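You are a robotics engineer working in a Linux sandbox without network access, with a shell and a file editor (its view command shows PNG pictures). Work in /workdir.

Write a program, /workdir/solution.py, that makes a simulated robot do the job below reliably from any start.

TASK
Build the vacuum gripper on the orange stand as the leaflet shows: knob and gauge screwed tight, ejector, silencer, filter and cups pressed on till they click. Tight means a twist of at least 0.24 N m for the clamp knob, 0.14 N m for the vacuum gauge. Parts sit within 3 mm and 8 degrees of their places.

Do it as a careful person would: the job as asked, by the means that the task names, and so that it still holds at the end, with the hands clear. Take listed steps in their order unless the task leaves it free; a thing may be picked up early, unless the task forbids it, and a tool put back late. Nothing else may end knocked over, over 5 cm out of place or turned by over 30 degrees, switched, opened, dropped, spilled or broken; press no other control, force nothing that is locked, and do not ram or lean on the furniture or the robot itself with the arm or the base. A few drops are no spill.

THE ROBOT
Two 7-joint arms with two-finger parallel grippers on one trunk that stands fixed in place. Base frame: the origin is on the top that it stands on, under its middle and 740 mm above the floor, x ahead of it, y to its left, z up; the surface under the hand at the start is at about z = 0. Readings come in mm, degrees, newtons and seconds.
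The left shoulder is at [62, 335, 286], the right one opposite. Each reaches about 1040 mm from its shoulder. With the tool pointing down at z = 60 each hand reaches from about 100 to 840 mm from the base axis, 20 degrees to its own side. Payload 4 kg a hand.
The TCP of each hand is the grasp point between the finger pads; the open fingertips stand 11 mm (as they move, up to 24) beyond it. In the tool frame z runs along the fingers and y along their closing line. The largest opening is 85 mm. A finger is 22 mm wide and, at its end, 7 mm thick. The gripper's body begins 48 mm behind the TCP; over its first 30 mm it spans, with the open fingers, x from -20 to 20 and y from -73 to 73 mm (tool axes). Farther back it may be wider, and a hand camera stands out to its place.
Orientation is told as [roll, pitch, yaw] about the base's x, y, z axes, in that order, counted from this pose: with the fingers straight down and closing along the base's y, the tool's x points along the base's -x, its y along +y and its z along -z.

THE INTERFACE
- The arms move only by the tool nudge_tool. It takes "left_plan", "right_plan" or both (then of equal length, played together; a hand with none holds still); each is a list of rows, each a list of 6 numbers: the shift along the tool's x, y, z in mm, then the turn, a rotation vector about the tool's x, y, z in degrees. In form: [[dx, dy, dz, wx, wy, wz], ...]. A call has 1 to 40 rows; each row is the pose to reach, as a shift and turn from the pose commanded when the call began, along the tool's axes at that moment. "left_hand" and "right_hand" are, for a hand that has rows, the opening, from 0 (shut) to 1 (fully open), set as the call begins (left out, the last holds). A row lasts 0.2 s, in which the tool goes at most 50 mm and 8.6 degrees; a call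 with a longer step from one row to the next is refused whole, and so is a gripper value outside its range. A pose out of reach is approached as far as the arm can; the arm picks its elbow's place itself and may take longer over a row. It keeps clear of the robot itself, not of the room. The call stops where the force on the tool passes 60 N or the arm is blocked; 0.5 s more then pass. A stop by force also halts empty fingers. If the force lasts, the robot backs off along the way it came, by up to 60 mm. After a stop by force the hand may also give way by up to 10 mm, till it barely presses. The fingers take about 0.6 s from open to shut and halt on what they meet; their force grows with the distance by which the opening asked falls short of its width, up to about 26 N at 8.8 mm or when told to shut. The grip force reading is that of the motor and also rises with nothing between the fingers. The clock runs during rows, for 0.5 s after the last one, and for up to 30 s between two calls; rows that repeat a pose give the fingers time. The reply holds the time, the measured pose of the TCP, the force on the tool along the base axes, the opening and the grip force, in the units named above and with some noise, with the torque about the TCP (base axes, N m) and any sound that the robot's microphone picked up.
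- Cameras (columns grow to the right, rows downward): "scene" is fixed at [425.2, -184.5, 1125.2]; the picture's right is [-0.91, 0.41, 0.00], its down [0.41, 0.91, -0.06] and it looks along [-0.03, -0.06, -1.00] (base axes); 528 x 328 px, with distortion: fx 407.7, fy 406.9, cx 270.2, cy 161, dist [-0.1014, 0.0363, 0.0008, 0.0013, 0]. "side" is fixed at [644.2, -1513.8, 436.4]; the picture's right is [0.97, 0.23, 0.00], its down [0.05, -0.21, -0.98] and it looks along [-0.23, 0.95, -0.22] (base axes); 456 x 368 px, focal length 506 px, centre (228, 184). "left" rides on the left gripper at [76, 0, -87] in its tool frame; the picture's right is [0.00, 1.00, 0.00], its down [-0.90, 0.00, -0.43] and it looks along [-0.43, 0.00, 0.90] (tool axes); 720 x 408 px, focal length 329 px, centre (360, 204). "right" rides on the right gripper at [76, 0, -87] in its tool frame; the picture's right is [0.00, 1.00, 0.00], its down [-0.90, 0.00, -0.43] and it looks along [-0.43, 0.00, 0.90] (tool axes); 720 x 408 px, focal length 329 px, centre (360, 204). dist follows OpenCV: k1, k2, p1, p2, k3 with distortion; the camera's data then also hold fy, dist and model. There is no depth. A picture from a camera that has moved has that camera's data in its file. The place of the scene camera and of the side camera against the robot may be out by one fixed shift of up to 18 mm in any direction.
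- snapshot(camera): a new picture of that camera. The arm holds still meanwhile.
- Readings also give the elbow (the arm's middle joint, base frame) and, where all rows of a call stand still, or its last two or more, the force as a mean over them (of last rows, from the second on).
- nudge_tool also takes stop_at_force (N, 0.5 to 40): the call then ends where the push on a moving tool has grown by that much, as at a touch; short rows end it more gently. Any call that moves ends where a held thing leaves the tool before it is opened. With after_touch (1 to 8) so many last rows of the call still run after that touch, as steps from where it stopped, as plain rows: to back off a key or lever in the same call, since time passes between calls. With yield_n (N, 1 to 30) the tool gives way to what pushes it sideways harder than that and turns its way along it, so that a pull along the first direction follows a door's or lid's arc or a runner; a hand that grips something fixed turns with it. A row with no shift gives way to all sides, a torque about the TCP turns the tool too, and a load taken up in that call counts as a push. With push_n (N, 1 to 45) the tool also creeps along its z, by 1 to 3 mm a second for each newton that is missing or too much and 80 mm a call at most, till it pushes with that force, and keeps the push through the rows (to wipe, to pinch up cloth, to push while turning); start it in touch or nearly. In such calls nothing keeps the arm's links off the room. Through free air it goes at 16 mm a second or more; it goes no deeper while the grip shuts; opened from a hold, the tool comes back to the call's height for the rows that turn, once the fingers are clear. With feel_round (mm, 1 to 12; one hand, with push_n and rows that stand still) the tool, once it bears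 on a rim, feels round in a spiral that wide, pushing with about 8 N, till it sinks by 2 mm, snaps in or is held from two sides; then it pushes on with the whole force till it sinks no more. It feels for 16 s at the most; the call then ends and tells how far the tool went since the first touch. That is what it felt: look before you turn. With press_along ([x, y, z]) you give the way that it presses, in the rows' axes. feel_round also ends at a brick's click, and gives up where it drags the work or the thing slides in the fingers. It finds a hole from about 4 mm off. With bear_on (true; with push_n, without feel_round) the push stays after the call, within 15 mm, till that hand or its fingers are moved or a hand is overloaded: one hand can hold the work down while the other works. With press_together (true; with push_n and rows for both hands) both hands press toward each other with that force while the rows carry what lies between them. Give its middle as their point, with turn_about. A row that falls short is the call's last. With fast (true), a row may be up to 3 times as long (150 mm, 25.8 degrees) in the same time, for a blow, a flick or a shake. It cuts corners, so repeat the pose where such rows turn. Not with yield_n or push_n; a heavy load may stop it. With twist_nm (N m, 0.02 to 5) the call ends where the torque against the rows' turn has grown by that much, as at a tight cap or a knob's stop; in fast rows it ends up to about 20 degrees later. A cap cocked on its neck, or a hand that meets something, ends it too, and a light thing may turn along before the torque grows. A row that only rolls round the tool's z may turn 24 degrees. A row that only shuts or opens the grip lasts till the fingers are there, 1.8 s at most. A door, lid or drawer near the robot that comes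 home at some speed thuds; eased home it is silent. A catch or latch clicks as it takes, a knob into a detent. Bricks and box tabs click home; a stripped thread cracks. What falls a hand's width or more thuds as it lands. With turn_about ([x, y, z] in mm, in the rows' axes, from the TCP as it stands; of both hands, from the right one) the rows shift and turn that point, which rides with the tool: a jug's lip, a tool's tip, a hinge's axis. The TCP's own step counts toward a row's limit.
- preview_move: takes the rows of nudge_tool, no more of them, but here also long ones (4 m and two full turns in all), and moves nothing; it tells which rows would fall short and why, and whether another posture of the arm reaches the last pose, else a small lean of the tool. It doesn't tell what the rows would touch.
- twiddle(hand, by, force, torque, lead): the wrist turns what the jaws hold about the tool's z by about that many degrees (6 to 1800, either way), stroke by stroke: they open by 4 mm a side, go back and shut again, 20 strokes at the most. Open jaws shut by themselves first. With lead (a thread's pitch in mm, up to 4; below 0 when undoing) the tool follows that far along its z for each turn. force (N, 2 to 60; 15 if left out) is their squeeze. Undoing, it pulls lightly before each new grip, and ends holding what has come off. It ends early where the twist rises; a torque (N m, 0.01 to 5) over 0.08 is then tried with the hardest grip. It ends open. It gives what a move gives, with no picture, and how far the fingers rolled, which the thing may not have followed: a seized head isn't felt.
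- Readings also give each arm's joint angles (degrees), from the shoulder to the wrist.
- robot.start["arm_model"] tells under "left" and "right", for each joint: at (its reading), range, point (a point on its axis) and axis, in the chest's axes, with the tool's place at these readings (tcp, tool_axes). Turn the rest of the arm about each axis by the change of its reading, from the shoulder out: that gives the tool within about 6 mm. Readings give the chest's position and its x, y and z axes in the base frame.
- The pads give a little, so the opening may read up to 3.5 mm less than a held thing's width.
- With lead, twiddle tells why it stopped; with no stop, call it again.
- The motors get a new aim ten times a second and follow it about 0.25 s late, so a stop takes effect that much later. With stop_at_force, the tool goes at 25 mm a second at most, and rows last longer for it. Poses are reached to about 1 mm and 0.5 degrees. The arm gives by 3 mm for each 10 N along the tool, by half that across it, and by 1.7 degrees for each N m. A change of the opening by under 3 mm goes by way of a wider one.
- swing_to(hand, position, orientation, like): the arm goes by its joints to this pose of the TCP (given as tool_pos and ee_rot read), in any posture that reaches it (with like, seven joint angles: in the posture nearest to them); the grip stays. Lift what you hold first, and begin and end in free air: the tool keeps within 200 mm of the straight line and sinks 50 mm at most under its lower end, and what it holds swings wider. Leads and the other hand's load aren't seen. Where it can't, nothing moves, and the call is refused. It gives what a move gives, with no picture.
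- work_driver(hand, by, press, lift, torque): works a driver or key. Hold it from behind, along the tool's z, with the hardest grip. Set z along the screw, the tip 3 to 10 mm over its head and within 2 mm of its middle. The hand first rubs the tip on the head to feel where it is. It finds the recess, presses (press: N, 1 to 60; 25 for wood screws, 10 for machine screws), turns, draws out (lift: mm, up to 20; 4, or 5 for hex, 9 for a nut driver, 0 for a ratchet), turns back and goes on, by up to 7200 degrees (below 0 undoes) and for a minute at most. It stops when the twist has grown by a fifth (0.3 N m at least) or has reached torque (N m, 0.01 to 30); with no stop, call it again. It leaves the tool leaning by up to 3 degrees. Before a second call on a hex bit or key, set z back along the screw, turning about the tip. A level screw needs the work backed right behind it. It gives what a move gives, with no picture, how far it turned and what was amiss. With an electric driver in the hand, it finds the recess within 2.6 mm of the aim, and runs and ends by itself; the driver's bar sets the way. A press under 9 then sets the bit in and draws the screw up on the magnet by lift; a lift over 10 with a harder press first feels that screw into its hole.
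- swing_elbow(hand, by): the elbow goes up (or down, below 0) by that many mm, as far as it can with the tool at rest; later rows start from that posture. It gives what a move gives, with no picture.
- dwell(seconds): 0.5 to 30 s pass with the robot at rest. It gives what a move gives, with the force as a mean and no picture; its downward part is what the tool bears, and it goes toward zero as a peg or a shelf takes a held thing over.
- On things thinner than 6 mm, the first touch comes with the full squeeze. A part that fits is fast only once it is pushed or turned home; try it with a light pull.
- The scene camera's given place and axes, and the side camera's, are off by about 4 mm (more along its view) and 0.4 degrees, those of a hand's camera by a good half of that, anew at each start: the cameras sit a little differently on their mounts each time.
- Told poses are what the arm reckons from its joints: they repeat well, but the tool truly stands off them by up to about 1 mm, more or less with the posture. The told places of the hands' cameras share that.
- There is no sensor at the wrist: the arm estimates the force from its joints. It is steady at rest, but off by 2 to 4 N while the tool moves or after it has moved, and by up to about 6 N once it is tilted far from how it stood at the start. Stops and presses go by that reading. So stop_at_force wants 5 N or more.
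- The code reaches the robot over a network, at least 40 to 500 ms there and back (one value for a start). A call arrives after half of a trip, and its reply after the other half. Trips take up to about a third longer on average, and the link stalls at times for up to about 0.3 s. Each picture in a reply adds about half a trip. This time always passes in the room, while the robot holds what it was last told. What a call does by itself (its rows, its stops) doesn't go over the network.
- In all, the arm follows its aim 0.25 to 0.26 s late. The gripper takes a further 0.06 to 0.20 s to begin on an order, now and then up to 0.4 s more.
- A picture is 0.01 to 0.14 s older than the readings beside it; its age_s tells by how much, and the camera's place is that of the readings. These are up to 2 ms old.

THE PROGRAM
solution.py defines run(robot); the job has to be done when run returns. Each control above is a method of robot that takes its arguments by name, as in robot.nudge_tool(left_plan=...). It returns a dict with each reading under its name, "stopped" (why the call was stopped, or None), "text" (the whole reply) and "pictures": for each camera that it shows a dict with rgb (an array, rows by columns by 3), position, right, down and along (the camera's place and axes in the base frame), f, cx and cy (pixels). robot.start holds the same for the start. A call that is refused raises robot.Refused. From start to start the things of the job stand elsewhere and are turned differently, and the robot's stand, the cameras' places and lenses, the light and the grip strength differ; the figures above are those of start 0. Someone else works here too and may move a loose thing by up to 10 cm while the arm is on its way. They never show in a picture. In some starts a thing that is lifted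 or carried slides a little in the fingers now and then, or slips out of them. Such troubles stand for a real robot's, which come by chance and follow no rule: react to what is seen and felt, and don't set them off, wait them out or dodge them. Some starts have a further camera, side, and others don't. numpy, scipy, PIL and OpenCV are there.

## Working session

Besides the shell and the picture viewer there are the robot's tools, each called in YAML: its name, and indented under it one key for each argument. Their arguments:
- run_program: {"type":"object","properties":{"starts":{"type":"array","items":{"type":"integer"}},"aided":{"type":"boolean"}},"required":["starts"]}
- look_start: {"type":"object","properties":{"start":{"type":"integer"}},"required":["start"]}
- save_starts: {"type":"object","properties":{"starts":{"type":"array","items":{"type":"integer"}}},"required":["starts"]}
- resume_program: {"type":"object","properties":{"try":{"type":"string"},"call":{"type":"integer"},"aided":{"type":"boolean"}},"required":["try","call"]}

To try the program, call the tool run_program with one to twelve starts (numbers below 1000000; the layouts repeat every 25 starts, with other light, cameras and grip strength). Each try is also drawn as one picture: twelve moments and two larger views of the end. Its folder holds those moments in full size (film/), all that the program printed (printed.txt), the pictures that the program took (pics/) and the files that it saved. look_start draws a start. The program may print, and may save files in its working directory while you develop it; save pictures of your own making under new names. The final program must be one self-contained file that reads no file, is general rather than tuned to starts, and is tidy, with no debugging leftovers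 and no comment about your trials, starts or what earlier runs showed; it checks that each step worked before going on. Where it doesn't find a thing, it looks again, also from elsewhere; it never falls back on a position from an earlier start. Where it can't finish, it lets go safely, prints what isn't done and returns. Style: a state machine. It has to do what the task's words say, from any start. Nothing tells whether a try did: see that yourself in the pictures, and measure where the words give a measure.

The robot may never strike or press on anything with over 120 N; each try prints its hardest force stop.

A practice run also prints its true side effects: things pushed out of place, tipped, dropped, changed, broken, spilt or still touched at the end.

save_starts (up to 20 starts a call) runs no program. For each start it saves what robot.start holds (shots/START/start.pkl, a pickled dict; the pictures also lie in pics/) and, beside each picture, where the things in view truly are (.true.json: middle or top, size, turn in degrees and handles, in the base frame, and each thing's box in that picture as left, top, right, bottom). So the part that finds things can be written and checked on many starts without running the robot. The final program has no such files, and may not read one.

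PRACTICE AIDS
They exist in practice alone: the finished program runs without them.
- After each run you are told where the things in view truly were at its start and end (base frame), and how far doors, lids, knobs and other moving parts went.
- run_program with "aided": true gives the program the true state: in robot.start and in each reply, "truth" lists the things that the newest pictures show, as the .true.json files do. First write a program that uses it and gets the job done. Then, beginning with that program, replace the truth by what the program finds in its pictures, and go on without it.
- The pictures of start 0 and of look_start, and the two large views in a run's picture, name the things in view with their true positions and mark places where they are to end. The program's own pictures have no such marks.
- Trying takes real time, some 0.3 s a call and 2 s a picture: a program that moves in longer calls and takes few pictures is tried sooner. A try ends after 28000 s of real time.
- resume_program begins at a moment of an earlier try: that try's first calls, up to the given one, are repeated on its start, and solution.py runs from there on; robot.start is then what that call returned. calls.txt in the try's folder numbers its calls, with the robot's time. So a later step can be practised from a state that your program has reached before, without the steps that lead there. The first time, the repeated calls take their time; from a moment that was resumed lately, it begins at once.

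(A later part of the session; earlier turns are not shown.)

```bash
cd /workdir && cat src/k_job.py
```

```text
# ---------------------------------------------------------------- the job

TOUCH = 8.0
MOST_SETBACKS, MOST_TRIPS = 14, 14   # within one step of the leaflet


class State(Enum):
    SURVEY = auto()
    CHOOSE = auto()
    SEARCH = auto()
    APPROACH = auto()
    GRASP = auto()
    CARRY = auto()
    SET_DOWN = auto()
    ALIGN = auto()
    INSERT = auto()
    SCREW = auto()
    PRESS = auto()
    VERIFY = auto()
    RECOVER = auto()
    FINISH = auto()


class Job:
    """The state machine. Each state is the method of its name, and returns the next state."""

    def __init__(self, robot):
        self.link = Link(robot)
        self.arms = [Arm(self.link, "left"), Arm(self.link, "right")]
        self.world = World(self.arms)
        self.planner = Planner(self.arms, self.world)
        self.plan = None
        self.holding = False
        self.looked_from = None
        self.last_seen = {}
        self.tries = Counter()

    def run(self):
        state = State.SURVEY
        while state is not State.FINISH:
            try:
                state = getattr(self, state.name.lower())()
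            except Trouble as trouble:
                print(f"{state.name.lower()}: {trouble}")
                self.tries["setbacks"] += 1
                state = State.RECOVER if self.planner.parking and self.tries["setbacks"] < MOST_SETBACKS else State.FINISH
        self.finish()

    # -- what several states do

    @property
    def held(self):
        return Thing.at(self.plan.part.kind, self.plan.arm.pose @ inverse(self.plan.hold)) if self.holding else None

    def look(self, arm):
        view = arm.view(arm.picture(), self.planner.other(arm).bodies())
        view.judge_paints(arm.table_colour)
        return view

    def check_hold(self):
        arm, kind = self.plan.arm, self.plan.part.kind
        if self.holding and not -6 < arm.opening - kind.width < 3:
            self.holding = False
            self.last_seen[kind] = arm.pose[:2, 3]
            raise Trouble(f"the {kind.name} is no longer in the fingers")

    def travel(self, arm, target):
        """Swings the arm to the target, round all that is known."""
        load = carry_balls(inverse(self.plan.hold), self.plan.part.shape.balls) if self.holding else NO_BALLS
        if self.holding and arm is not self.plan.arm:
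            load = NO_BALLS
        way = arm.route(target, [TABLE_TOP, *self.world.bodies(), *self.planner.other(arm).bodies()], load)
        try:
            if way is None:
                raise Trouble(f"there is no clear way for the {arm.name} arm")
            for pose in way:
                arm.swing(pose)
        except Trouble:
            if self.holding:
                self.check_hold()
            self.planner.failures.append((arm.name, target))
            raise

    def park(self, arm):
        if np.linalg.norm(difference(arm.aim, self.planner.parking[arm])) > 10:
            self.travel(arm, self.planner.parking[arm])

    def come_down_to(self, arm, pose, entry):
        """Brings the hand to the pose from straight above, where it arrives at the entry height or higher."""
        if apart(arm.aim[:3, 3], pose[:3, 3]) > 12 or np.linalg.norm(difference(arm.aim, pose)[3:]) > 16:
            self.park(self.planner.other(arm))
            self.rise(arm)
            above = arm.raised(pose, entry)
            self.travel(arm, pose if above is None else above)
        self.go(arm, pose)

    def go(self, arm, pose, **options):
        """A straight move that has to arrive."""
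        arm.glide(pose, **options)
        if self.holding:
            self.check_hold()
        if np.linalg.norm(difference(arm.pose, pose)) > 4:
            self.planner.failures.append((arm.name, pose))
            raise Trouble(f"the {arm.name} hand fell short of its pose")

    def rise(self, arm):
        """Lifts the hand, and what it holds, till both are well clear of everything."""
        carried = hand_balls(arm.opening)
        if self.holding and arm is self.plan.arm:
            carried = np.r_[carried, carry_balls(inverse(self.plan.hold), self.plan.part.shape.balls)]
        obstacles = [TABLE_TOP, *self.world.bodies()]
        heights = [height for height in range(0, 161, 10) if arm.reaches(lifted(arm.aim, height), 2)] or [0]
        height = max(heights, key=lambda height: clearance(carry_balls(lifted(arm.aim, height), carried), obstacles, 28))
        if height:
            arm.glide(lifted(arm.aim, height), step=20, rest=0)
        if self.holding:
            self.check_hold()

    def scan(self, region, height, views):
        """Adds views of the region, from as many places as it takes."""
        for arm, pose in self.planner.lookouts(region, height, views):
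            try:
                self.rise(self.planner.other(arm))
                self.park(self.planner.other(arm))
                self.rise(arm)
                if arm.opening < FULL_OPENING - 3:
                    arm.grip(FULL_OPENING)
                self.travel(arm, pose)
            except Trouble as trouble:
                print(f"look round: {trouble}")
                continue
            views.append(self.look(arm))
            if region is EVERYWHERE:
                views[-1].expect(self.world.bodies())
                self.world.inland_map = np.maximum(self.world.inland_map, map_table(views))
        self.looked_from = None
        return views

    def measure_hold(self, view):
        """Fits the held part to the view, since it may have slid. Returns the share of its edges that were found."""
        plan = self.plan
        part = Body(plan.part.shape, view.tool @ inverse(plan.hold))
        anchor = frame(view.tool[:3, :3], part.middle)
        fits = []
        for slide, pitch in ((0, 0), (5, 0), (0, 12), (0, -12), (10, 0)):
            guess = anchor @ shift(z=slide) @ turn(y=pitch) @ inverse(anchor)
            move, share = fit_edges([view], [Body(part.shape, guess @ part.pose)], (3, 0.3, 3, 0.2, 4, 0.3),
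                                    (8, 5, 3, 2, 1.5), anchor=guess @ anchor)
            fits.append((share - 0.05 * bool(fits), move @ guess))
        share, move = max(fits, key=lambda fit: fit[0])
        change = difference(anchor, move @ anchor)
        if np.linalg.norm(change[:3]) < 2.5 and abs(change[4]) < 4:
            move, share = fit_edges([view], [part], (1.5, 0.2, 0.6, 0.1, 0.5, 0.2), (6, 4, 3, 2, 1.5), anchor=anchor)
        plan.hold = inverse(move @ part.pose) @ view.tool
        return share

    def let_go(self):
        arm = self.plan.arm
        arm.grip(self.plan.part.kind.width + 11)
        self.holding = False

    # -- the states

    def survey(self):
        """Draws the hands back, calibrates their cameras and finds everything on the table."""
        world, views = self.world, []
        for arm in self.arms:
            arm.glide(lifted(arm.aim, max(350 - arm.aim[2, 3], 0)), rest=0, opening=FULL_OPENING)
            offset = arm.aim[:2, 3] - arm.chain.shoulder[:2]
            arm.glide(shift(*unit(offset) * 300 - offset) @ arm.aim, step=45)
        for yaw in (0, 50, 100):
            for arm in self.arms:
                arm.swing(shift(270, 150 * arm.side - 50, 350) @ turn(z=arm.side * yaw) @ DOWNWARD)
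            for arm in self.arms:
                picture = arm.picture()
                if arm.table_colour is None:
                    arm.lens = calibrate_lens([self.link.robot.start["pictures"][arm.name], picture])
                    arm.table_colour = arm.view(picture, ()).table_colour()
                views.append(arm.view(picture, self.planner.other(arm).bodies()))
                views[-1].judge_paints(arm.table_colour)
            if world.find_stand(views):
                break
        else:
            raise Trouble("the stand is nowhere to be seen")
        self.planner.choose_parking()
        world.expect(views)
        self.scan(EVERYWHERE, 300, views)
        views += self.scan((world.stand.middle[:2], 90), 190, [])
        world.find_furniture(views)
        world.update(views, EVERYWHERE)
        return State.CHOOSE

    def choose(self):
        if self.world.done == len(LEAFLET) or self.tries["trips"] >= MOST_TRIPS or self.tries["looks"] > 4 * MOST_TRIPS:
            return State.FINISH
        self.plan = self.planner.next_plan()
        if self.plan is None:
            return State.SEARCH
        way = difference(self.plan.arm.aim, lifted(self.plan.grasp, LOOK_RISE))
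        fresh = self.looked_from is self.plan.arm and np.linalg.norm(way[:3]) < 14 and np.linalg.norm(way[3:]) < 17
        return State.GRASP if fresh else State.APPROACH

    def search(self):
        """Looks for the next step's part: where it was last, then on the assembly, then all over the table."""
        world, kind = self.world, LEAFLET[self.world.done].kind
        self.tries["searches"] += 1
        if self.tries["searches"] > 6:
            return State.FINISH
        print(f"looking for the {kind.name}")
        if kind in self.last_seen:
            region = (self.last_seen.pop(kind), 200)
            world.update(self.scan(region, 220, []), region)
            return State.CHOOSE
        region = (world.stand.middle[:2], 130)
        views = self.scan(region, 220, [])
        world.update(views, region)
        if not any(part.kind is kind for part in world.loose):
            world.update(views, region, level=LEAFLET[min(world.done, 2)].place[2])
        if not any(part.kind is kind for part in world.loose) or self.tries["searches"] > 2:
            world.update(self.scan(EVERYWHERE, 300 - 30 * (self.tries["searches"] % 3), []), EVERYWHERE)
        return State.CHOOSE

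    def approach(self):
        """Takes a close look at the part from above its grasp."""
        plan, arm, world = self.plan, self.plan.arm, self.world
        self.tries["looks"] += 1
        self.rise(self.planner.other(arm))
        self.rise(arm)
        if abs(arm.opening - wide_opening(plan.part.kind)) > 3:
            arm.grip(wide_opening(plan.part.kind))
        self.come_down_to(arm, lifted(plan.grasp, LOOK_RISE), plan.grasp[2, 3] + LOOK_RISE + 30)
        bottom = plan.part.pose[2, 3] - plan.part.shape.depth_along(-plan.part.pose[2, :3])
        world.update([self.look(arm)], (plan.part.middle[:2], 110), target=plan.part, level=bottom * (bottom > 30))
        self.looked_from = arm
        if world.missing()[plan.part.kind]:
            print(f"the {plan.part.kind.name} isn't where it was")
            region = (plan.part.middle[:2], 130)
            world.update(self.scan(region, 220, []), region)
        return State.CHOOSE

    def grasp(self):
        plan, arm, kind = self.plan, self.plan.arm, self.plan.part.kind
        self.looked_from = None
        self.tries["trips"] += 1
        self.go(arm, lifted(plan.grasp, LOOK_RISE - 12), opening=plan.opening)
        arm.glide(plan.grasp, step=10, stop_at_force=TOUCH)
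        if arm.pose[2, 3] - plan.grasp[2, 3] > 2.5:
            self.planner.failures.append((arm.name, plan.grasp))
            raise Trouble(f"the fingers met something on their way down to the {kind.name}")
        arm.grip(0)
        if not -4.5 < arm.opening - kind.width < 2:
            found = arm.opening
            arm.grip(max(plan.opening, found + 8))
            self.planner.failures.append((arm.name, plan.grasp))
            raise Trouble(f"the fingers shut to {found:.0f} mm, which is not the {kind.name}")
        self.world.loose.remove(plan.part)
        self.holding = True
        self.go(arm, lifted(plan.grasp, 25), step=8, rest=0)
        return State.CARRY

    def carry(self):
        plan, arm = self.plan, self.plan.arm
        self.rise(arm)
        if plan.step is None:
            tool = plan.goal @ plan.hold
            self.come_down_to(arm, lifted(tool, 45), tool[2, 3] + LOOK_RISE + 10)
            return State.SET_DOWN
        self.tries["alignments"] = 0
        entry = CARRY_LEVEL + (plan.goal @ plan.hold)[2, 3] - plan.goal[2, 3]
        if plan.step.kind is FRAME:
            asides = [shift(*plan.goal[:3, 1] * side) @ self.hover_pose() for side in (-80, 80)]
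            aside = next((lifted(pose, 20) for pose in asides if arm.reaches(lifted(pose, 20), 8)), None)
            if aside is not None:
                self.come_down_to(arm, aside, entry)
                self.world.refit(self.look(arm), [self.held])
                self.go(arm, lifted(self.hover_pose(), 20))
        self.come_down_to(arm, self.hover_pose(), entry)
        return State.ALIGN

    def set_down(self):
        plan, arm, world = self.plan, self.plan.arm, self.world
        view = self.look(arm)
        self.measure_hold(view)
        world.update([view], (plan.goal[:2, 3], 70), held=self.held)
        if clearance(Body(plan.part.shape, plan.goal).balls(), world.loose) < 10:
            raise Trouble("the place on the table is taken")
        tool = plan.goal @ plan.hold
        self.go(arm, lifted(tool, 14))
        arm.glide(lifted(tool, -5), step=3, rest=0, stop_at_force=6)
        self.check_hold()
        self.let_go()
        arm.glide(lifted(arm.aim, 25), step=8, rest=0)
        world.loose.append(Thing.at(plan.part.kind, plan.goal))
        self.go(arm, lifted(tool, LOOK_RISE), opening=wide_opening(plan.part.kind))
        world.update([self.look(arm)], (plan.goal[:2, 3], 110), target=world.loose[-1])
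        self.looked_from = arm
        self.last_seen[plan.part.kind] = plan.goal[:2, 3]
        return State.CHOOSE

    def hover_pose(self):
        step = self.plan.step
        return self.tool_over_seat(step.top - step.place[2] + HOVER)

    def tool_over_seat(self, height):
        """The tool's pose that has the held part this high above its seat, as they were last seen."""
        seat = self.world.seat(self.plan.step)
        yaw = 0 if self.plan.step.kind.sides else heading(self.plan.goal[:, 0]) - heading(seat[:, 0])
        return seat @ shift(z=height) @ turn(z=yaw) @ self.plan.hold

    def height_over_seat(self):
        return self.plan.arm.pose[2, 3] - self.tool_over_seat(0)[2, 3]

    def align(self):
        """Measures the held part and its pin in one picture."""
        arm, kind = self.plan.arm, self.plan.part.kind
        self.tries["alignments"] += 1
        if self.tries["alignments"] > 3:
            raise Trouble(f"the {kind.name} doesn't go onto its pin")
        view = self.look(arm)
        self.measure_hold(view)
        if kind is not FRAME:
            self.world.refit(view, [self.held])
        if tilt_of(self.plan.hold) < 168:
            raise Trouble(f"the {kind.name} has turned in the fingers")
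        return State.INSERT

    def insert(self):
        """Lowers the part over its pin, and feels for the pin where the part lands on top of it."""
        arm, step = self.plan.arm, self.plan.step
        top = step.top - step.place[2]
        self.go(arm, self.tool_over_seat(top + 4), step=5, rest=2)
        for _ in range(3):
            arm.glide(self.tool_over_seat(-3), step=3, rest=0, stop_at_force=TOUCH)
            self.check_hold()
            height = self.height_over_seat()
            if height < (2 if step.joint is Joint.LAID else top - 2.2):
                break
            self.push(11, feel_round=4)
            if self.height_over_seat() > height - 1.5:
                self.go(arm, self.hover_pose(), step=8)
                return State.ALIGN
            height = self.height_over_seat()
            if step.joint is not Joint.LAID or height < 2:
                break
            self.plan.hold = self.plan.hold @ shift(*difference(self.tool_over_seat(height), arm.pose)[:3])
        if step.joint is Joint.LAID:
            self.let_go()
        return {Joint.LAID: State.VERIFY, Joint.SCREWED: State.SCREW, Joint.PRESSED: State.PRESS}[step.joint]

    def push(self, force, **options):
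        """Pushes straight down with that force, eases off again, and tells whether a click was heard."""
        arm = self.plan.arm
        reply = arm.nudge([STILL] * 3, push_n=force, press_along=(-arm.aim[2, :3]).tolist(), **options)
        if "now the measured" not in reply["text"]:
            arm.aim = lifted(arm.pose, -0.3 * force)
            arm.glide(lifted(arm.pose, 0.3), rest=0)
        self.check_hold()
        return "snap" in reply["text"] or "click" in reply["text"]

    def screw(self):
        """Takes the part anew, true to its thread, and turns it till it is tight."""
        arm, step = self.plan.arm, self.plan.step
        height = self.height_over_seat()
        self.let_go()
        self.plan.hold = straight_hold(step.kind)
        self.go(arm, self.tool_over_seat(height))
        for _ in range(4):
            reply = self.link.call("twiddle", hand=arm.name, by=1800, force=15, torque=step.twist, lead=1.25)
            arm.aim = arm.pose
            if reply["stopped"]:
                break
        if "torque asked" not in (reply["stopped"] or ""):
            self.last_seen[step.kind] = arm.aim[:2, 3]
            raise Trouble(f"the {step.kind.name} didn't come tight: {reply['stopped']}")
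        return State.VERIFY

    def press(self):
        """Presses the part on, harder and harder, till it clicks."""
        clicked = any(self.push(force) for force in (16, 24, 32))
        self.let_go()
        self.tries["clicks"] = int(clicked)
        return State.VERIFY

    def verify(self):
        """Looks whether the part sits at its place."""
        arm, world, step = self.plan.arm, self.world, self.plan.step
        arm.glide(lifted(arm.aim, 20), step=8, rest=0)
        self.go(arm, lifted(arm.aim, max(step.top - step.place[2], step.kind.shape.height - step.kind.tip) + 8))
        arm.grip(wide_opening(step.kind))
        view = self.look(arm)
        if step.kind is FRAME:
            world.frame_pose = world.seat(step)
        world.refit(view, [Thing.at(step.kind, world.seat(step))] if step.kind is not FRAME else [])
        seat = world.seat(step)
        fits = [(*fit_edges([view], [Body(step.kind.shape, lifted(seat, height))], (0.6, 0.6, 3, 0, 0, 3 * bool(step.kind.sides)),
                            (6, 4, 3, 2, 1.5), world.bodies()), height) for height in (0, 5, 10)]
        move, share, height = max(fits, key=lambda fit: fit[1])
        height += move[2, 3]
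        print(f"{step.kind.name}: {height:.1f} mm over its seat, {share:.0%} of its edges seen")
        world.done += 1
        self.tries.clear()
        self.planner.failures.clear()
        return State.CHOOSE

    def recover(self):
        """Gets the hands into free air; a part that is still held goes back to the table."""
        self.looked_from = None
        for arm in self.arms:
            arm.aim = arm.pose
            self.rise(arm)
        if not self.holding:
            return State.CHOOSE
        plan = self.plan = replace(self.plan, part=self.held, start=self.held.pose, step=None)
        plan.goal = self.planner.free_place(plan)
        return State.FINISH if plan.goal is None else State.CARRY

    def finish(self):
        """Lets go, takes the hands away and tells what is left to do."""
        try:
            for arm in self.arms:
                if arm in self.planner.parking:
                    self.rise(arm)
                    self.park(arm)
        except Trouble as trouble:
            print(f"finish: {trouble}")
        left = [step.kind.name for step in LEAFLET[self.world.done:]]
        print(f"Not done: {', '.join(left)}." if left else "The vacuum gripper is built.")


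def run(robot):
    Job(robot).run()
```

```bash
cd /workdir && cat tmp/debug.py tmp/mk.sh tmp/dev.py tmp/t_plan.py tmp/truth.py tmp/t_survey.py; ls; ls tries 2>/dev/null | tail -30
```

```text
# ======== development harness
import pickle,time,os,sys,traceback
np.set_printoptions(suppress=True,precision=1,linewidth=200)
DBG=dict(n=0,pics=0,job=None,state=None,t0=time.time())
_log=open('log.txt','w')
def dlog(*a): print(*a,file=_log,flush=True)
def _extra(r):
    keys=('clock','left_','right_','chest')
    return ' | '.join(l for l in r['text'].split('\n') if l and not l.startswith(keys) and 'joints allow' not in l)[:260]
_call=Link.call
def call(self,control,**k):
    t=time.time(); DBG['n']+=1
    try: r=_call(self,control,**k)
    except Trouble as e: dlog(DBG['n'],control,k,'REFUSED',e); raise
    h=k.get('hand') or ('left' if 'left_plan' in k else 'right'); G=lambda w:np.array(r[f'{h}_{w}'])
    o={a:(round(b,2) if isinstance(b,float) else b) for a,b in k.items() if a not in('hand','position','orientation','like','press_along') and not a.endswith('plan')}
    dlog(f"{DBG['n']:4d} t={r['clock']:.0f}/{time.time()-t:.1f} {control[:5]} {h[0]} {o or ''} p={G('tool_pos')} r={G('ee_rot')} F={G('force')} w={G('width')}",(G('joint angles').round() if control=='swing_to' else ''),_extra(r))
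    return r
Link.call=call
def picture(self):
    r=self.link.robot.snapshot(camera=self.name); DBG['n']+=1; DBG['pics']+=1; job=DBG['job']
    e=dict(hand=self.name,pic=r['pictures'][self.name],reading={k:v for k,v in self.link.reading.items() if k not in('pictures','arm_model')},truth=r.get('truth'),state=DBG['state'],n=DBG['n'],job=freeze(job))
    pickle.dump(e,open(f"p{DBG['pics']:03d}.pkl",'wb')); dlog(f"{DBG['n']:4d} picture {DBG['pics']} {self.name} {DBG['state']}"); DBG['truth']=r.get('truth')
    return e['pic']
Arm.picture=picture
KINDS={k.name:k for k in list(globals().values()) if isinstance(k,Kind)}
def freeze(job):
    T=lambda t:(t.kind.name,t.pose,t.quality); w=job.world; p=job.plan
    return dict(done=w.done,furniture=[T(t) for t in w.furniture],loose=[T(t) for t in w.loose],leaflet=w.leaflet,frame=w.frame_pose,inland=np.minimum(w.inland_map,255).astype(np.uint8),
      arms=[(a.aim,a.lens,a.table_colour) for a in job.arms],holding=job.holding,
      plan=p and dict(arm=p.arm.name,part=T(p.part),start=p.start,hold=p.hold,opening=p.opening,tilt=p.tilt,goal=p.goal,step=p.step and LEAFLET.index(p.step)))
def thaw(job,f):
    T=lambda t:Thing.at(KINDS[t[0]],t[1],t[2]); w=job.world
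    w.done=f['done']; w.furniture=[T(t) for t in f['furniture']]; w.loose=[T(t) for t in f['loose']]; w.stand=w.furniture[0] if w.furniture else None
    w.leaflet=f['leaflet']; w.frame_pose=f['frame']; w.inland_map=f['inland'].astype(float)
    if w.leaflet is not None: w.room+=leaflet_bodies(w.leaflet); job.planner.choose_parking()
    for a,s in zip(job.arms,f['arms']): a.aim,a.lens,a.table_colour=s
    job.holding=f['holding']; p=f['plan']
    if p:
        part=next((t for t in w.loose if t.kind.name==p['part'][0] and np.allclose(t.pose,p['part'][1])),None) or T(p['part'])
        job.plan=Plan(job.arms[p['arm']=='right'],part,p['start'],p['hold'],p['opening'],p['tilt'],0,p['goal'],None if p['step'] is None else LEAFLET[p['step']])
def say(t): return f"{t.kind.name.split()[-1]}{t.middle.round().astype(int)}"+(f"t{tilt_of(t.pose):.0f}" if tilt_of(t.pose)>3 else '')+f"q{t.quality:.2f}"
def _wrap(name):
    f=getattr(Job,name)
    def g(self):
        DBG['job']=self; DBG['state']=name; t=time.process_time(); n=DBG['n']
        if name in('choose','grasp','carry','align','insert','verify','press','screw'): pickle.dump(dict(job=freeze(self),state=name),open(f's{n:04d}_{name}.pkl','wb'))
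        dlog(f"== {name} (step {self.world.done}, call {n}, real {time.time()-DBG['t0']:.0f})")
        if DBG.get('stop') and DBG['stop'](self,name): return State.FINISH
        try: r=f(self)
        except Trouble as e: dlog('   TROUBLE',e); raise
        p=self.plan
        if name=='choose' and p: dlog(f"   plan {p.arm.name} {say(p.part)} slant {180-tilt_of(p.hold):.0f} open {p.opening} ->",'step' if p.step else p.goal[:3,3],f'cpu {time.process_time()-t:.1f}')
        if name in('survey','search'): dlog('   ',' '.join(say(t) for t in self.world.furniture+self.world.loose),f'cpu {time.process_time()-t:.1f}')
        if name=='align': dlog('   hold',difference(straight_hold(p.part.kind) if not p.part.kind.sides else frame(p.hold[:3,:3],straight_hold(p.part.kind)[:3,3]),p.hold),'seat',self.world.seat(p.step)[:3,3],round(heading(self.world.seat(p.step)[:,0]),1))
        return r
    setattr(Job,name,g)
for _s in State:
    if _s is not State.FINISH: _wrap(_s.name.lower())
_print=print
def print(*a,**k):
    if 'file' in k: return _print(*a,**k)
    _print(*a,**k); _print('   PRINT',*a,file=_log,flush=True)
RESUME=None
def run(robot):
    if RESUME:
        folder,name=RESUME; first=pickle.load(open(f'/workdir/runs/{folder}/first.pkl','rb')); now=robot.start
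        class R:
            start={**first,**{k:v for k,v in now.items() if k!='pictures'}}
            def __getattr__(s,k): return getattr(robot,k)
        pickle.dump(first,open('first.pkl','wb'))
        job=Job(R()); s=pickle.load(open(f'/workdir/runs/{folder}/{name}.pkl','rb')); thaw(job,s['job']); DBG['n']=int(name[1:5])
        job.survey=lambda:State[s['state'].upper()]
    else:
        pickle.dump(robot.start,open('first.pkl','wb')); job=Job(robot)
    DBG['job']=job
    try: job.run()
    except Exception: dlog(traceback.format_exc()); raise
#!/bin/bash
# mk.sh [extra python lines]
cd /workdir; cat src/*.py tmp/debug.py > solution.py; for l in "$@"; do echo "$l" >> solution.py; done
cd tmp && python3 -c "import sys; sys.path.insert(0,'..'); import solution" && echo built
import sys,pickle,glob,time,os
sys.path.insert(0,'/workdir/tmp')
def load(upto='z'):
    return ''.join(open(f).read() for f in sorted(glob.glob('/workdir/src/*.py')) if os.path.basename(f)[0]<=upto)
def start(s): return pickle.load(open(f'/workdir/shots/{s}/start.pkl','rb'))
def tiles(T,n,name='/workdir/tmp/show.png'):
    import numpy as np,cv2
    T=list(T); h=max(t.shape[0] for t in T); w=max(t.shape[1] for t in T)
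    T=[np.pad(t,((0,h-t.shape[0]+2),(0,w-t.shape[1]+2),(0,0))) for t in T]
    while len(T)%n: T.append(T[0]*0)
    cv2.imwrite(name,np.vstack([np.hstack(T[i:i+n]) for i in range(0,len(T),n)])[...,::-1])
def overlay(g,view,bodies,hiders=(),size=500,pad=8,box=None):
    import numpy as np,cv2
    P=[]
    for b in bodies:
        e=b.shape.edges(g['carry'](g['inverse'](b.pose),view.eye)); P.append(g['carry'](b.pose,e[:,:3]))
    P=np.vstack(P); P=P[view.shows(P,[*bodies,*hiders])]; uv=view.project(P)
    if len(uv)==0: return np.zeros((10,10,3),np.uint8)
    lo=np.maximum(uv.min(0).astype(int)-pad,0); hi=uv.max(0).astype(int)+pad+1
    if box: lo,hi=np.array(box[:2]),np.array(box[2:])
    im=view.rgb[lo[1]:hi[1],lo[0]:hi[0]]; k=size/max(im.shape[:2])
    im=cv2.resize(im,None,fx=k,fy=k,interpolation=cv2.INTER_CUBIC)
    for a in (uv-lo+.5)*k-.5: cv2.circle(im,tuple(np.round(a).astype(int)),1,(0,255,255),-1)
    return im
def mkview(g,pic,pos,lens,width=85.0):
    import numpy as np
    tool=g['frame'](np.array([pic['right'],pic['down'],pic['along']]).T@g['LENS'][:3,:3].T,pos)
    v=g['View'](pic,tool@lens,[g['Body'](g['finger_shape'](min(width,85)),tool)]); v.tool=tool
    return v
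def ortho(v,c,half,z,res=0.5,yaw=0):
    import numpy as np,cv2
    a=np.arange(-half[0],half[0],res); b=np.arange(-half[1],half[1],res)
    X,Y=np.meshgrid(a,-b); co,si=np.cos(np.radians(yaw)),np.sin(np.radians(yaw))
    P=np.stack([c[0]+co*X-si*Y,c[1]+si*X+co*Y,0*X+z],-1)
    im=cv2.remap(v.rgb,v.project(P).astype(np.float32),None,cv2.INTER_CUBIC)
    for t in np.arange(-400,401,20):
        u=int(round((t+half[0])/res)); w=int(round((half[1]-t)/res))
        if 0<=u<im.shape[1]: im[:6,u]=255; im[-6:,u]=255; cv2.putText(im,str(t),(u-10,18),0,.33,(0,0,255),1)
        if 0<=w<im.shape[0]: im[w,:6]=255; im[w,-6:]=255; cv2.putText(im,str(t),(8,w+4),0,.33,(0,0,255),1)
    return im
def logs(run):
    out={}
    for d in sorted(glob.glob(f'/workdir/runs/{run}_start*')):
        if os.path.exists(d+'/log.pkl'): out[int(d.split('start')[1])]=pickle.load(open(d+'/log.pkl','rb'))
    return out
class FakeRobot:
    class Refused(Exception): pass
    def __init__(s,start): s.start=start
def mkviews(g,L,cal=2):
    link=g['Link'](FakeRobot(L['start'])); arms={h:g['Arm'](link,h) for h in ('left','right')}; V=[]
    for h,a in arms.items():
        a.lens=g['calibrate_lens']([L['start']['pictures'][h]]+[e['pic'] for e in L['log'] if e['hand']==h][:cal-1])
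    for e in L['log']:
        link.reading=e['reading']; a=arms[e['hand']]; o=arms['left' if e['hand']=='right' else 'right']
        v=a.view(e['pic'],o.bodies()); v.hand=e['hand']
        if a.table_colour is None: a.table_colour=v.table_colour()
        v.judge_paints(a.table_colour); V.append(v)
    return arms,V
def harness(g):
    src=open('/workdir/tmp/debug.py').read(); exec(src[src.index('KINDS='):src.index('def _wrap')],g)
def folder(d): return d if d.startswith('/') else f'/workdir/runs/{d}'
def job_of(g,d,frozen=None,reading=None):
    job=g['Job'](FakeRobot(pickle.load(open(folder(d)+'/first.pkl','rb'))))
    if frozen: g['thaw'](job,frozen)
    if reading: job.link.reading=reading
    return job
def pic(d,n): return pickle.load(open(f'{folder(d)}/p{n:03d}.pkl','rb'))
def view_of(g,d,n,lens=None):
    e=pic(d,n); job=job_of(g,d,e['job'],e['reading']); a=job.arms[e['hand']=='right']
    if lens: a.lens,a.table_colour=lens[e['hand']=='right'][1:]
    v=a.view(e['pic'],job.planner.other(a).bodies()); v.judge_paints(a.table_colour); v.hand=e['hand']
    return job,v,e
def survey_views(g,d):
    f=sorted(glob.glob(folder(d)+'/s*_choose.pkl'))[0]; J=pickle.load(open(f,'rb'))['job']; V=[]; n=1
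    while os.path.exists(f'{folder(d)}/p{n:03d}.pkl') and pic(d,n)['state']=='survey': V.append(view_of(g,d,n,J['arms'])[1]); n+=1
    return job_of(g,d,J),V
def crops(V,P,r=45,size=200):
    import numpy as np,cv2
    T=[]
    for i,v in enumerate(V):
        u=v.project(np.array(P,float))
        if v.contains(u,-10):
            k=r*v.focal/np.linalg.norm(v.eye-P); M=np.array([[2*k/size,0,u[0]-k],[0,2*k/size,u[1]-k]])
            im=cv2.warpAffine(v.rgb,M,(size,size),flags=cv2.INTER_CUBIC|cv2.WARP_INVERSE_MAP); cv2.putText(im,str(i+1),(3,12),0,.4,(0,0,255),1); T.append(im)
    return T
from dev import *
from multiprocessing import Pool
exec(load('k')); g=globals(); harness(g); np.set_printoptions(suppress=True,precision=0); cv2.setNumThreads(1)
def one(d):
    s=int(d.split('start')[1]); f=sorted(glob.glob(d+'/s*_choose.pkl'))[0]; job=job_of(g,d,pickle.load(open(f,'rb'))['job']); w=job.world; P=job.planner
    if os.environ.get('RE'):
        job,V=survey_views(g,d); w=job.world; P=job.planner; w.loose=[]; w.expect(V); w.inland_map=map_table(V); w.update(V,EVERYWHERE)
    job.link.reading=dict(job.link.reading); out=[]; t0=time.process_time(); worst=0
    def put(a,p): a.aim=p; job.link.reading[a.name+'_joint angles']=a.chain.solve(p)
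    for a in job.arms: put(a,P.parking[a])
    for _ in range(40):
        if w.done==16: break
        t=time.process_time(); p=P.next_plan(); worst=max(worst,time.process_time()-t)
        if p is None: out.append(f'STUCK at {LEAFLET[w.done].kind.name} '+' '.join(say(t) for t in w.loose if t.kind is LEAFLET[w.done].kind)); break
        put(P.other(p.arm),P.parking[P.other(p.arm)]); put(p.arm,lifted(p.goal@p.hold,60)); w.loose.remove(p.part)
        tag=p.arm.name[0].upper()+p.part.kind.name.split()[-1][:4]+('' if p.opening>p.part.kind.width+8 else '!')
        if p.step: w.done+=1; out.append(tag)
        else: w.loose.append(Thing.at(p.part.kind,p.goal,0.8)); out.append(f'({tag}{180-tilt_of(p.hold):.0f})')
    return f"{s} cpu {time.process_time()-t0:.0f}/{worst:.0f} "+' '.join(out)
D=[d for run in sys.argv[1:] for d in sorted(glob.glob(f'/workdir/runs/{run}*')) if glob.glob(d+'/s*_choose.pkl')]
with Pool(2) as PP:
    for r in PP.imap(one,D): print(r,flush=True)
import json,glob
def truth(s):
    out=[]
    for c in ('scene','left','right','side'):
        try: T=json.load(open(f'/workdir/shots/{s}/pics/000_{c}.true.json'))['things']
        except FileNotFoundError: continue
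        for t in T:
            if not any(o['name']==t['name'] and o['centre']==t['centre'] for o in out): out.append(t)
    return out
if __name__=='__main__':
    for s in range(25):
        T=truth(s)
        print(s,len(T),[ (t['name'],t['centre'],t['tilt'],t['foot_top_z']) for t in T if t['tilt']!=0 or t['foot_top_z'][0]!=0 and t['name']!='washer'])
    keys=set()
    for s in range(25):
        for t in truth(s): keys|=set(t); keys.add(t['name'])
    print(keys)
from dev import *
from truth import truth
from multiprocessing import Pool
exec(load('k')); g=globals(); harness(g); np.set_printoptions(suppress=True,precision=1); cv2.setNumThreads(1)
def one(d):
    s=int(d.split('start')[1]); job,V=survey_views(g,d); w=job.world; t0=time.process_time()
    w.loose=[]; w.furniture=w.furniture[:1]; w.expect(V); w.inland_map=map_table(V); w.find_furniture(V); w.update(V,EVERYWHERE)
    T=[t for t in truth(s%25) if t['name'] in KINDS]; out=[]; used=set(); E=[];Q=[]
    for x in w.loose:
        n,p,q=x.kind.name,x.pose,x.quality; t=min((t for t in T if t['name']==n),key=lambda t:apart(t['centre'],x.middle)); e=np.linalg.norm(t['centre']-x.middle)
        if e<20: used.add(id(t)); E.append(e);Q.append(q)
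        bad=e>4 or abs(tilt_of(p)-t['tilt'])>8 or x.kind.sides and abs(wrap(heading(p[:,0])-t['yaw']))>3
        if bad: out.append(f"{n.split()[-1]}{x.middle.round()} q{q:.2f} e{e:.1f} t{tilt_of(p):.0f}/{t['tilt']}"+(f" y{wrap(heading(p[:,0])-t['yaw']):.0f}" if x.kind.sides else ''))
    return ' '.join(map(str,(s,f'cpu {time.process_time()-t0:.0f} furn',[round(float(t.quality),2) for t in w.furniture],f'med e {np.median(E):.1f} q {min(Q):.2f}/{np.median(Q):.2f}','; '.join(out),'MISSING' if len(used)<len(T) else '',[(t['name'],t['centre']) for t in T if id(t) not in used] or '')))
D=[d for run in sys.argv[1:] for d in sorted(glob.glob(f'/workdir/runs/{run}*')) if glob.glob(d+'/s*_choose.pkl') and os.path.exists(d+'/p001.pkl') and pic(d,1)['state']=='survey']
with Pool(2) as P:
    for r in P.imap(one,D): print(r,flush=True)
pics
runs
shots
solution.py
src
start0
tmp
```

```bash
cd /workdir && ls runs | tail -12; grep -n "" runs/015_start209/log.txt | awk -F: '$1>=30' | cut -c1-210 | sed -n '1,130p'
```

```text
013_start110
013_start113
013_start116
013_start122
014_start201
014_start202
014_start205
014_start209
015_start200
015_start205
015_start207
015_start209
30:  29 t=98/5.7 swing l  p=[580.2 479.9 300.1] r=[ 0.   0.  45.2] F=[-1.7 -0.2 -1. ] w=85.2 [-17.  33.  -2.  62.   1.  84. 150.] 
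31:  30 picture 11 left survey
32:  31 t=104/3.5 swing l  p=[130.2 480.  299.9] r=[ -0.2   0.2 179.9] F=[-0.4 -1.5  0.2] w=85.2 [-62. -20.   2. 123.   1.  76.  64.] 
33:  32 picture 12 left survey
34:  33 t=108/2.9 swing l  p=[149.4 574.4 479.9] r=[  -0.1    0.  -110. ] F=[-0.7 -1.1 -1.9] w=85.2 [-70.  -6.   1.  80.   0. 106.   0.] 
35:  34 t=113/3.1 swing r  p=[ 310.  -209.8  190.1] r=[  0.2   0.1 -89.9] F=[ 0.6 -1.5 -0.3] w=85.2 [ 24.   5.  -1. 126.   0.  49.  64.] 
36:  35 picture 13 right survey
37:  36 t=114/1.0 swing r  p=[ 400.6 -210.3  190.2] r=[  0.1   0.1 -90. ] F=[ 0.6  0.1 -0.2] w=85.2 [ 20.  15.   1. 112.  -0.  52.  71.] 
38:  37 picture 14 right survey
39:    stand[ 353 -200   41]q0.90 tray[ 384 -438    9]q0.84 tray[415  96   9]q0.76 rest[ 210 -292    9]q0.70 frame[237 186  29]q0.89 plate[332 -92   7]q0.86 gauge[ 238 -484   14]q0.88 sleeve[ 245 -170   18]q0.8
40:== choose (step 0, call 37, real 114)
41:   plan right cup[ 439 -265   14]q0.82 slant 0 open 46 -> [ 450.  -240.     0.1] cpu 0.8
42:== approach (step 0, call 37, real 115)
43:  38 t=132/8.6 nudge r {'right_hand': 0.66} p=[ 400.4 -210.1  190.1] r=[  0.2   0.1 -89.9] F=[-0.1  0.5 -2.3] w=56.0  
44:  39 t=134/1.6 swing r  p=[ 439.3 -264.7  123.7] r=[ -0.2   0.1 -89.9] F=[ 1.7 -1.1 -1.6] w=56.0 [ 11.  25.   2. 114.  -1.  42.  82.] 
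45:  40 t=135/0.8 nudge r  p=[ 438.6 -265.    93.2] r=[ -0.1   0.  -89.9] F=[-0.7  0.8 -0.7] w=56.0  
46:  41 picture 15 right approach
47:== choose (step 0, call 41, real 129)
48:   plan right cup[ 439 -265   14]q0.81 slant 0 open 46 -> [ 450.  -240.     0.1] cpu 0.8
49:== grasp (step 0, call 41, real 130)
50:  42 t=138/1.9 nudge r {'right_hand': 0.54} p=[ 438.7 -264.8   80.8] r=[ -0.1   0.  -89.9] F=[ 0.6 -0.4 -0.4] w=46.0  
51:  43 t=140/1.9 nudge r {'stop_at_force': 8.0} p=[ 438.1 -264.8   31.4] r=[ -0.1   0.  -89.9] F=[ 0.2  0.9 -0.2] w=46.0  
52:  44 t=142/2.0 nudge r {'right_hand': 0.0} p=[ 438.5 -264.7   31.9] r=[ -0.1   0.  -89.9] F=[-2.3 -1.2  2. ] w=31.6  
53:  45 t=143/1.4 nudge r  p=[ 439.  -264.7   56.8] r=[  0.    0.  -89.9] F=[-1.3  1.5 -1.9] w=31.6  
54:== carry (step 0, call 45, real 137)
55:  46 t=144/0.8 nudge r  p=[ 438.3 -264.9   66.3] r=[  0.    0.  -89.9] F=[-0.4 -0.2 -2.3] w=31.6  
56:  47 t=146/1.2 swing r  p=[ 450.6 -239.6  103.6] r=[  0.    0.  -89.9] F=[-0.9 -0.4 -1.7] w=31.6 [ 13.  28.   0. 112.  -0.  40.  78.] 
57:  48 t=146/1.0 nudge r  p=[ 449.8 -239.5   76.5] r=[  0.    0.  -89.9] F=[ 0.  -0.1 -1.8] w=31.6  
58:== set_down (step 0, call 48, real 140)
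59:  49 picture 16 right set_down
60:  50 t=148/1.6 nudge r  p=[ 449.4 -240.    45.6] r=[ -0.1   0.  -89.9] F=[ 0.1  1.1 -1.7] w=31.6  
61:  51 t=150/2.6 nudge r {'stop_at_force': 6} p=[ 449.6 -240.3   32.1] r=[  0.    0.1 -89.9] F=[-1.7  0.  -0.5] w=31.6  stopped in row 7 (right hand): the force on the tool changed by as much as was asked; the
62:  52 t=152/1.2 nudge r {'right_hand': 0.51} p=[ 449.6 -240.3   32. ] r=[  0.    0.1 -89.9] F=[-1.3 -0.6 -0.7] w=43.6  
63:  53 t=153/1.1 nudge r  p=[ 450.  -240.2   56.8] r=[  0.    0.1 -89.9] F=[-1.  -0.4 -0.6] w=43.6  
64:  54 t=154/0.8 nudge r {'right_hand': 0.66} p=[ 449.8 -240.3   93.5] r=[  0.    0.1 -89.9] F=[ 0.3 -0.8 -0.2] w=56.4  
65:  55 picture 17 right set_down
66:== choose (step 0, call 55, real 151)
67:   plan left ejector[ 467 -350   11]t90q0.79 slant 130 open 36 -> [ 470.5 -423.    10.9] cpu 0.6
68:== approach (step 0, call 55, real 152)
69:  56 t=157/1.6 nudge l {'left_hand': 0.66} p=[149.4 574.3 479.9] r=[  -0.1    0.  -110.1] F=[-3.  -0.1  0.7] w=56.4  
70:  57 t=162/5.2 swing r  p=[ 148.3 -574.2  479.9] r=[  0.    0.2 110. ] F=[ 0.2  1.  -1.8] w=56.4 [-64.  -6.   6.  80.   1. 106.  -0.] 
71:  58 t=168/3.8 swing l  p=[272.2  77.4 379.6] r=[  0.    0.  130.1] F=[-0.7 -0.3 -0.2] w=56.4 [ 38.   3. -13.  91.   1.  87.  -0.] 
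72:  59 t=172/3.1 swing l  p=[ 423.9 -298.8  360.4] r=[ -0.2  40.2 178. ] F=[-0.5  1.9 -1.8] w=56.4 [ 76.  52.   4.  27.  35.  87. -70.] 
73:  60 t=174/1.0 swing l  p=[ 454.3 -349.9  119.6] r=[ -0.2  39.9 178.1] F=[ 0.5  0.9 -1.1] w=56.4 [ 75.  70.   3.  33.  38.  68. -84.] 
74:  61 t=176/0.7 nudge l  p=[ 453.8 -349.8   88.7] r=[ -0.2  39.9 178.1] F=[-0.6  1.7 -0.7] w=56.4  
75:  62 picture 18 left approach
76:== choose (step 0, call 62, real 169)
77:   plan left ejector[ 467 -349   11]t90q0.80 slant 130 open 36 -> [ 470.6 -423.    10.9] cpu 0.4
78:== grasp (step 0, call 62, real 170)
79:  63 t=178/1.5 nudge l {'left_hand': 0.42} p=[ 453.6 -348.5   77.4] r=[  0.   39.9 177.7] F=[ 1.9 -1.2 -2.7] w=36.4  
80:  64 t=181/2.2 nudge l {'stop_at_force': 8.0} p=[ 453.4 -348.1   27. ] r=[ -0.1  39.9 177.7] F=[-0.2  0.4 -2.8] w=36.4  
81:  65 t=182/1.0 nudge l {'left_hand': 0.0} p=[ 453.  -349.2   27.8] r=[  0.   39.9 177.7] F=[ 1.2  1.  -1.1] w=21.2  
82:  66 t=183/1.4 nudge l  p=[ 453.1 -348.7   52.2] r=[ -0.1  39.8 177.7] F=[-0.5  0.7 -1.6] w=21.2  
83:== carry (step 0, call 66, real 176)
84:  67 t=184/1.2 nudge l  p=[ 453.1 -348.3   61.9] r=[ -0.1  39.8 177.7] F=[ 0.2  0.2 -3. ] w=21.2  
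85:  68 t=185/1.7 swing l  p=[ 453.8 -348.7  130.3] r=[  0.   39.8 177.7] F=[-0.2  0.6 -1.3] w=21.2 [ 74.  69.   2.  34.  38.  68. -83.] 
86:  69 t=194/10.9 swing l  p=[ 470.  -426.5  129.5] r=[ 0.  39.9 88.1] F=[-2.5 -1.6 -0.7] w=21.2 [ 53.  68.  -2.  35. -31.  48.  54.] 
87:  70 t=195/1.8 swing l  p=[ 471.2 -426.2  100.7] r=[-0.1 40.  88.1] F=[-0.1 -0.9 -1.6] w=21.2 [ 52.  70.  -3.  37. -31.  44.  56.] 
88:  71 t=197/1.8 nudge l  p=[ 470.7 -426.6   73.3] r=[-0.1 39.9 88.1] F=[-0.8 -2.5 -0.1] w=21.2  
89:== set_down (step 0, call 71, real 193)
90:  72 picture 19 left set_down
91:  73 t=199/1.6 nudge l  p=[ 470.2 -425.7   37.4] r=[ 0.  48.5 87.8] F=[-0.9 -3.5 -2.5] w=21.2  
92:  74 t=200/1.5 nudge l {'stop_at_force': 6} p=[ 470.7 -425.8   32.5] r=[ 0.1 48.5 87.9] F=[-0.5 -2.2 -0.9] w=21.2  stopped in row 4 (left hand): the force on the tool changed by as much as was asked; the com
93:  75 t=202/1.8 nudge l {'left_hand': 0.39} p=[ 469.9 -425.2   31.7] r=[ 0.  48.5 87.9] F=[-2.4 -2.4  0.9] w=33.6  
94:  76 t=203/1.1 nudge l  p=[ 470.2 -425.2   56.5] r=[ 0.  48.5 87.8] F=[-1.8 -2.6  0.2] w=33.6  
95:  77 t=204/0.8 nudge l {'left_hand': 0.66} p=[ 470.9 -425.5   84.9] r=[-0.1 48.6 87.8] F=[-1.6 -2.5 -0.9] w=56.4  
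96:  78 picture 20 left set_down
97:== choose (step 0, call 78, real 202)
98:   plan left silencer[ 283 -303   12]q0.72 slant 0 open 30 -> [ 250.  -220.     0.1] cpu 0.8
99:== approach (step 0, call 78, real 203)
100:  79 t=209/3.2 swing l  p=[ 283.  -303.   121.4] r=[-0.1  0.2  0.2] F=[-0.1  0.2  0.1] w=56.4 [ 70.  60.  -2.  42.   2.  78. 109.] 
101:  80 t=210/1.2 nudge l  p=[ 282.9 -303.3   90.8] r=[0.  0.2 0.2] F=[-1.3 -0.8  0.5] w=56.4  
102:  81 picture 21 left approach
103:== choose (step 0, call 81, real 209)
104:   plan left silencer[ 282 -302   12]q0.84 slant 0 open 30 -> [ 250.  -220.     0.1] cpu 0.5
105:== grasp (step 0, call 81, real 210)
106:  82 t=212/1.7 nudge l {'left_hand': 0.35} p=[ 281.9 -302.6   79.5] r=[-0.1  0.2  0.2] F=[-1.4 -1.   0.3] w=30.4  
107:  83 t=215/1.7 nudge l {'stop_at_force': 8.0} p=[ 282.1 -302.    29.1] r=[-0.1  0.2  0.2] F=[-0.9  0.8  0.7] w=30.4  
108:  84 t=216/1.0 nudge l {'left_hand': 0.0} p=[ 282.  -302.    29.1] r=[-0.1  0.2  0.2] F=[-1.   0.5 -0.2] w=0.0  
109:  85 t=217/0.7 nudge l {'left_hand': 0.35} p=[ 282.1 -302.    29. ] r=[-0.1  0.2  0.2] F=[-1.1  0.8 -0.1] w=30.0  
110:   TROUBLE the fingers shut to 0 mm, which is not the silencer
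111:   PRINT grasp: the fingers shut to 0 mm, which is not the silencer
112:== recover (step 0, call 85, real 215)
113:  86 t=218/1.0 nudge l  p=[ 282.5 -302.1   79.7] r=[-0.1  0.2  0.2] F=[ 0.7  0.  -0.8] w=30.0  
114:== choose (step 0, call 86, real 216)
115:   plan left silencer[ 282 -302   12]q0.84 slant 0 open 30 -> [ 250.  -220.     0.1] cpu 0.5
116:== approach (step 0, call 86, real 216)
117:  87 t=220/1.2 nudge l {'left_hand': 0.66} p=[ 282.3 -302.2   79.5] r=[-0.1  0.2  0.2] F=[ 0.  -0.9 -1. ] w=56.0  
118:  88 t=223/2.4 swing l  p=[ 282.7 -302.7  121. ] r=[ 0.   0.2 45. ] F=[-1.5  1.3 -0.4] w=56.0 [70. 60. -1. 43.  1. 77. 64.] 
119:  89 t=224/0.8 nudge l  p=[ 281.7 -302.    90.8] r=[ 0.   0.2 44.9] F=[-0.9  1.  -2.6] w=56.0  
120:  90 picture 22 left approach
121:== choose (step 0, call 90, real 222)
122:   plan left sleeve[404 -77  18]q0.72 slant 0 open 32 -> [ 450.  -160.     0.1] cpu 1.4
123:== approach (step 0, call 90, real 223)
124:  91 t=227/1.8 swing l  p=[ 282.1 -302.3  130.2] r=[ 0.   0.2 44.9] F=[-2.1 -0.2 -0.1] w=56.0 [70. 59. -1. 42.  1. 79. 64.] 
125:  92 t=230/1.7 swing l  p=[404.1 -76.5 132. ] r=[-0.1  0.2 44.9] F=[-0.8  0.9 -1.6] w=56.0 [49. 40. -1. 83.  0. 57. 85.] 
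126:  93 t=231/0.6 nudge l  p=[404.1 -76.3 101.7] r=[ 0.   0.2 44.9] F=[-1.1 -0.3 -1.6] w=56.0  
127:  94 picture 23 left approach
128:== choose (step 0, call 94, real 229)
129:   plan left sleeve[404 -76  18]q0.89 slant 0 open 32 -> [ 450.  -160.     0.1] cpu 0.8
130:== grasp (step 0, call 94, real 230)
131:  95 t=233/1.7 nudge l {'left_hand': 0.38} p=[404.5 -75.5  90. ] r=[ 0.   0.2 44.9] F=[-2.  -0.3 -0.5] w=32.0  
132:  96 t=236/2.3 nudge l {'stop_at_force': 8.0} p=[404.7 -75.7  40.1] r=[ 0.   0.2 45. ] F=[-2.  -0.6  1.3] w=32.0  
133:  97 t=237/0.9 nudge l {'left_hand': 0.0} p=[404.7 -75.7  40.2] r=[ 0.   0.2 45. ] F=[-1.5 -0.9  1.5] w=17.6  
134:  98 t=238/1.3 nudge l  p=[404.4 -76.1  64.7] r=[ 0.   0.2 45. ] F=[-1.5  0.7  0.5] w=17.6  
135:== carry (step 0, call 98, real 236)
136:  99 t=239/0.9 nudge l  p=[404.  -75.8  74.6] r=[ 0.   0.2 44.9] F=[-2.  -0.4 -2.5] w=17.6  
137: 100 t=247/7.3 swing l  p=[ 450.1 -159.7  111.9] r=[ -0.2   0.1 179.9] F=[-0.5 -0.9 -1.4] w=17.6 [ 52.  53.   2.  59.  -1.  68. -51.] 
138: 101 t=248/1.5 nudge l  p=[ 450.2 -159.9   85.2] r=[ -0.2   0.1 179.8] F=[ 0.1  1.3 -1.5] w=17.6  
139:== set_down (step 0, call 101, real 246)
140: 102 picture 24 left set_down
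141: 103 t=250/1.6 nudge l  p=[ 450.3 -159.8   54.4] r=[  0.    0.4 179.8] F=[-1.1  0.8 -0.5] w=17.6  
142: 104 t=252/2.1 nudge l {'stop_at_force': 6} p=[ 450.5 -160.3   40.1] r=[  0.1   0.4 179.8] F=[-1.3  1.1  0.8] w=17.6  stopped in row 7 (left hand): the force on the tool changed by as much as was asked; the
143: 105 t=253/1.0 nudge l {'left_hand': 0.34} p=[ 450.4 -160.2   40. ] r=[  0.1   0.4 179.8] F=[-1.   0.5 -0.1] w=29.2  
144: 106 t=254/1.0 nudge l  p=[ 450.1 -159.8   64.9] r=[  0.1   0.4 179.8] F=[-0.8  1.  -1.5] w=29.2  
145: 107 t=256/1.0 nudge l {'left_hand': 0.66} p=[ 450.  -159.5  103.1] r=[  0.1   0.4 179.8] F=[-1.3  2.1 -1.4] w=56.4  
146: 108 picture 25 left set_down
147:== choose (step 0, call 108, real 256)
148:   plan left plate[332 -92   7]q0.86 slant 0 open 68 -> step cpu 1.3
149:== approach (step 0, call 108, real 257)
150: 109 t=259/1.9 nudge l {'left_hand': 0.87} p=[ 450.  -159.5  102.9] r=[  0.1   0.4 179.8] F=[-1.4  1.3 -0.7] w=74.4  
151: 110 t=261/1.6 swing l  p=[332.1 -92.3 115.7] r=[  0.    0.3 155.8] F=[-0.1  0.6 -0.1] w=74.4 [ 57.  37.  -0.  91.   0.  51. -33.] 
152: 111 t=262/1.2 nudge l  p=[332.2 -92.3  84.7] r=[ -0.1   0.2 155.9] F=[-1.2 -0.5 -1.8] w=74.4  
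153: 112 picture 26 left approach
154:== choose (step 0, call 112, real 263)
155:   plan left plate[331 -93   6]q0.83 slant 0 open 68 -> step cpu 1.3
156:== grasp (step 0, call 112, real 264)
157: 113 t=265/1.5 nudge l {'left_hand': 0.8} p=[331.1 -92.8  71.3] r=[ -0.1   0.2 155.9] F=[-2.2 -0.4  0.2] w=68.4  
158: 114 t=268/1.7 nudge l {'stop_at_force': 8.0} p=[331.1 -92.3  21.5] r=[ -0.1   0.2 155.9] F=[-1.9 -0.4 -0.8] w=68.4  
159: 115 t=269/1.5 nudge l {'left_hand': 0.0} p=[331.2 -92.5  21.8] r=[  0.    0.2 155.9] F=[-2.3 -0.8 -0.7] w=54.0  
```

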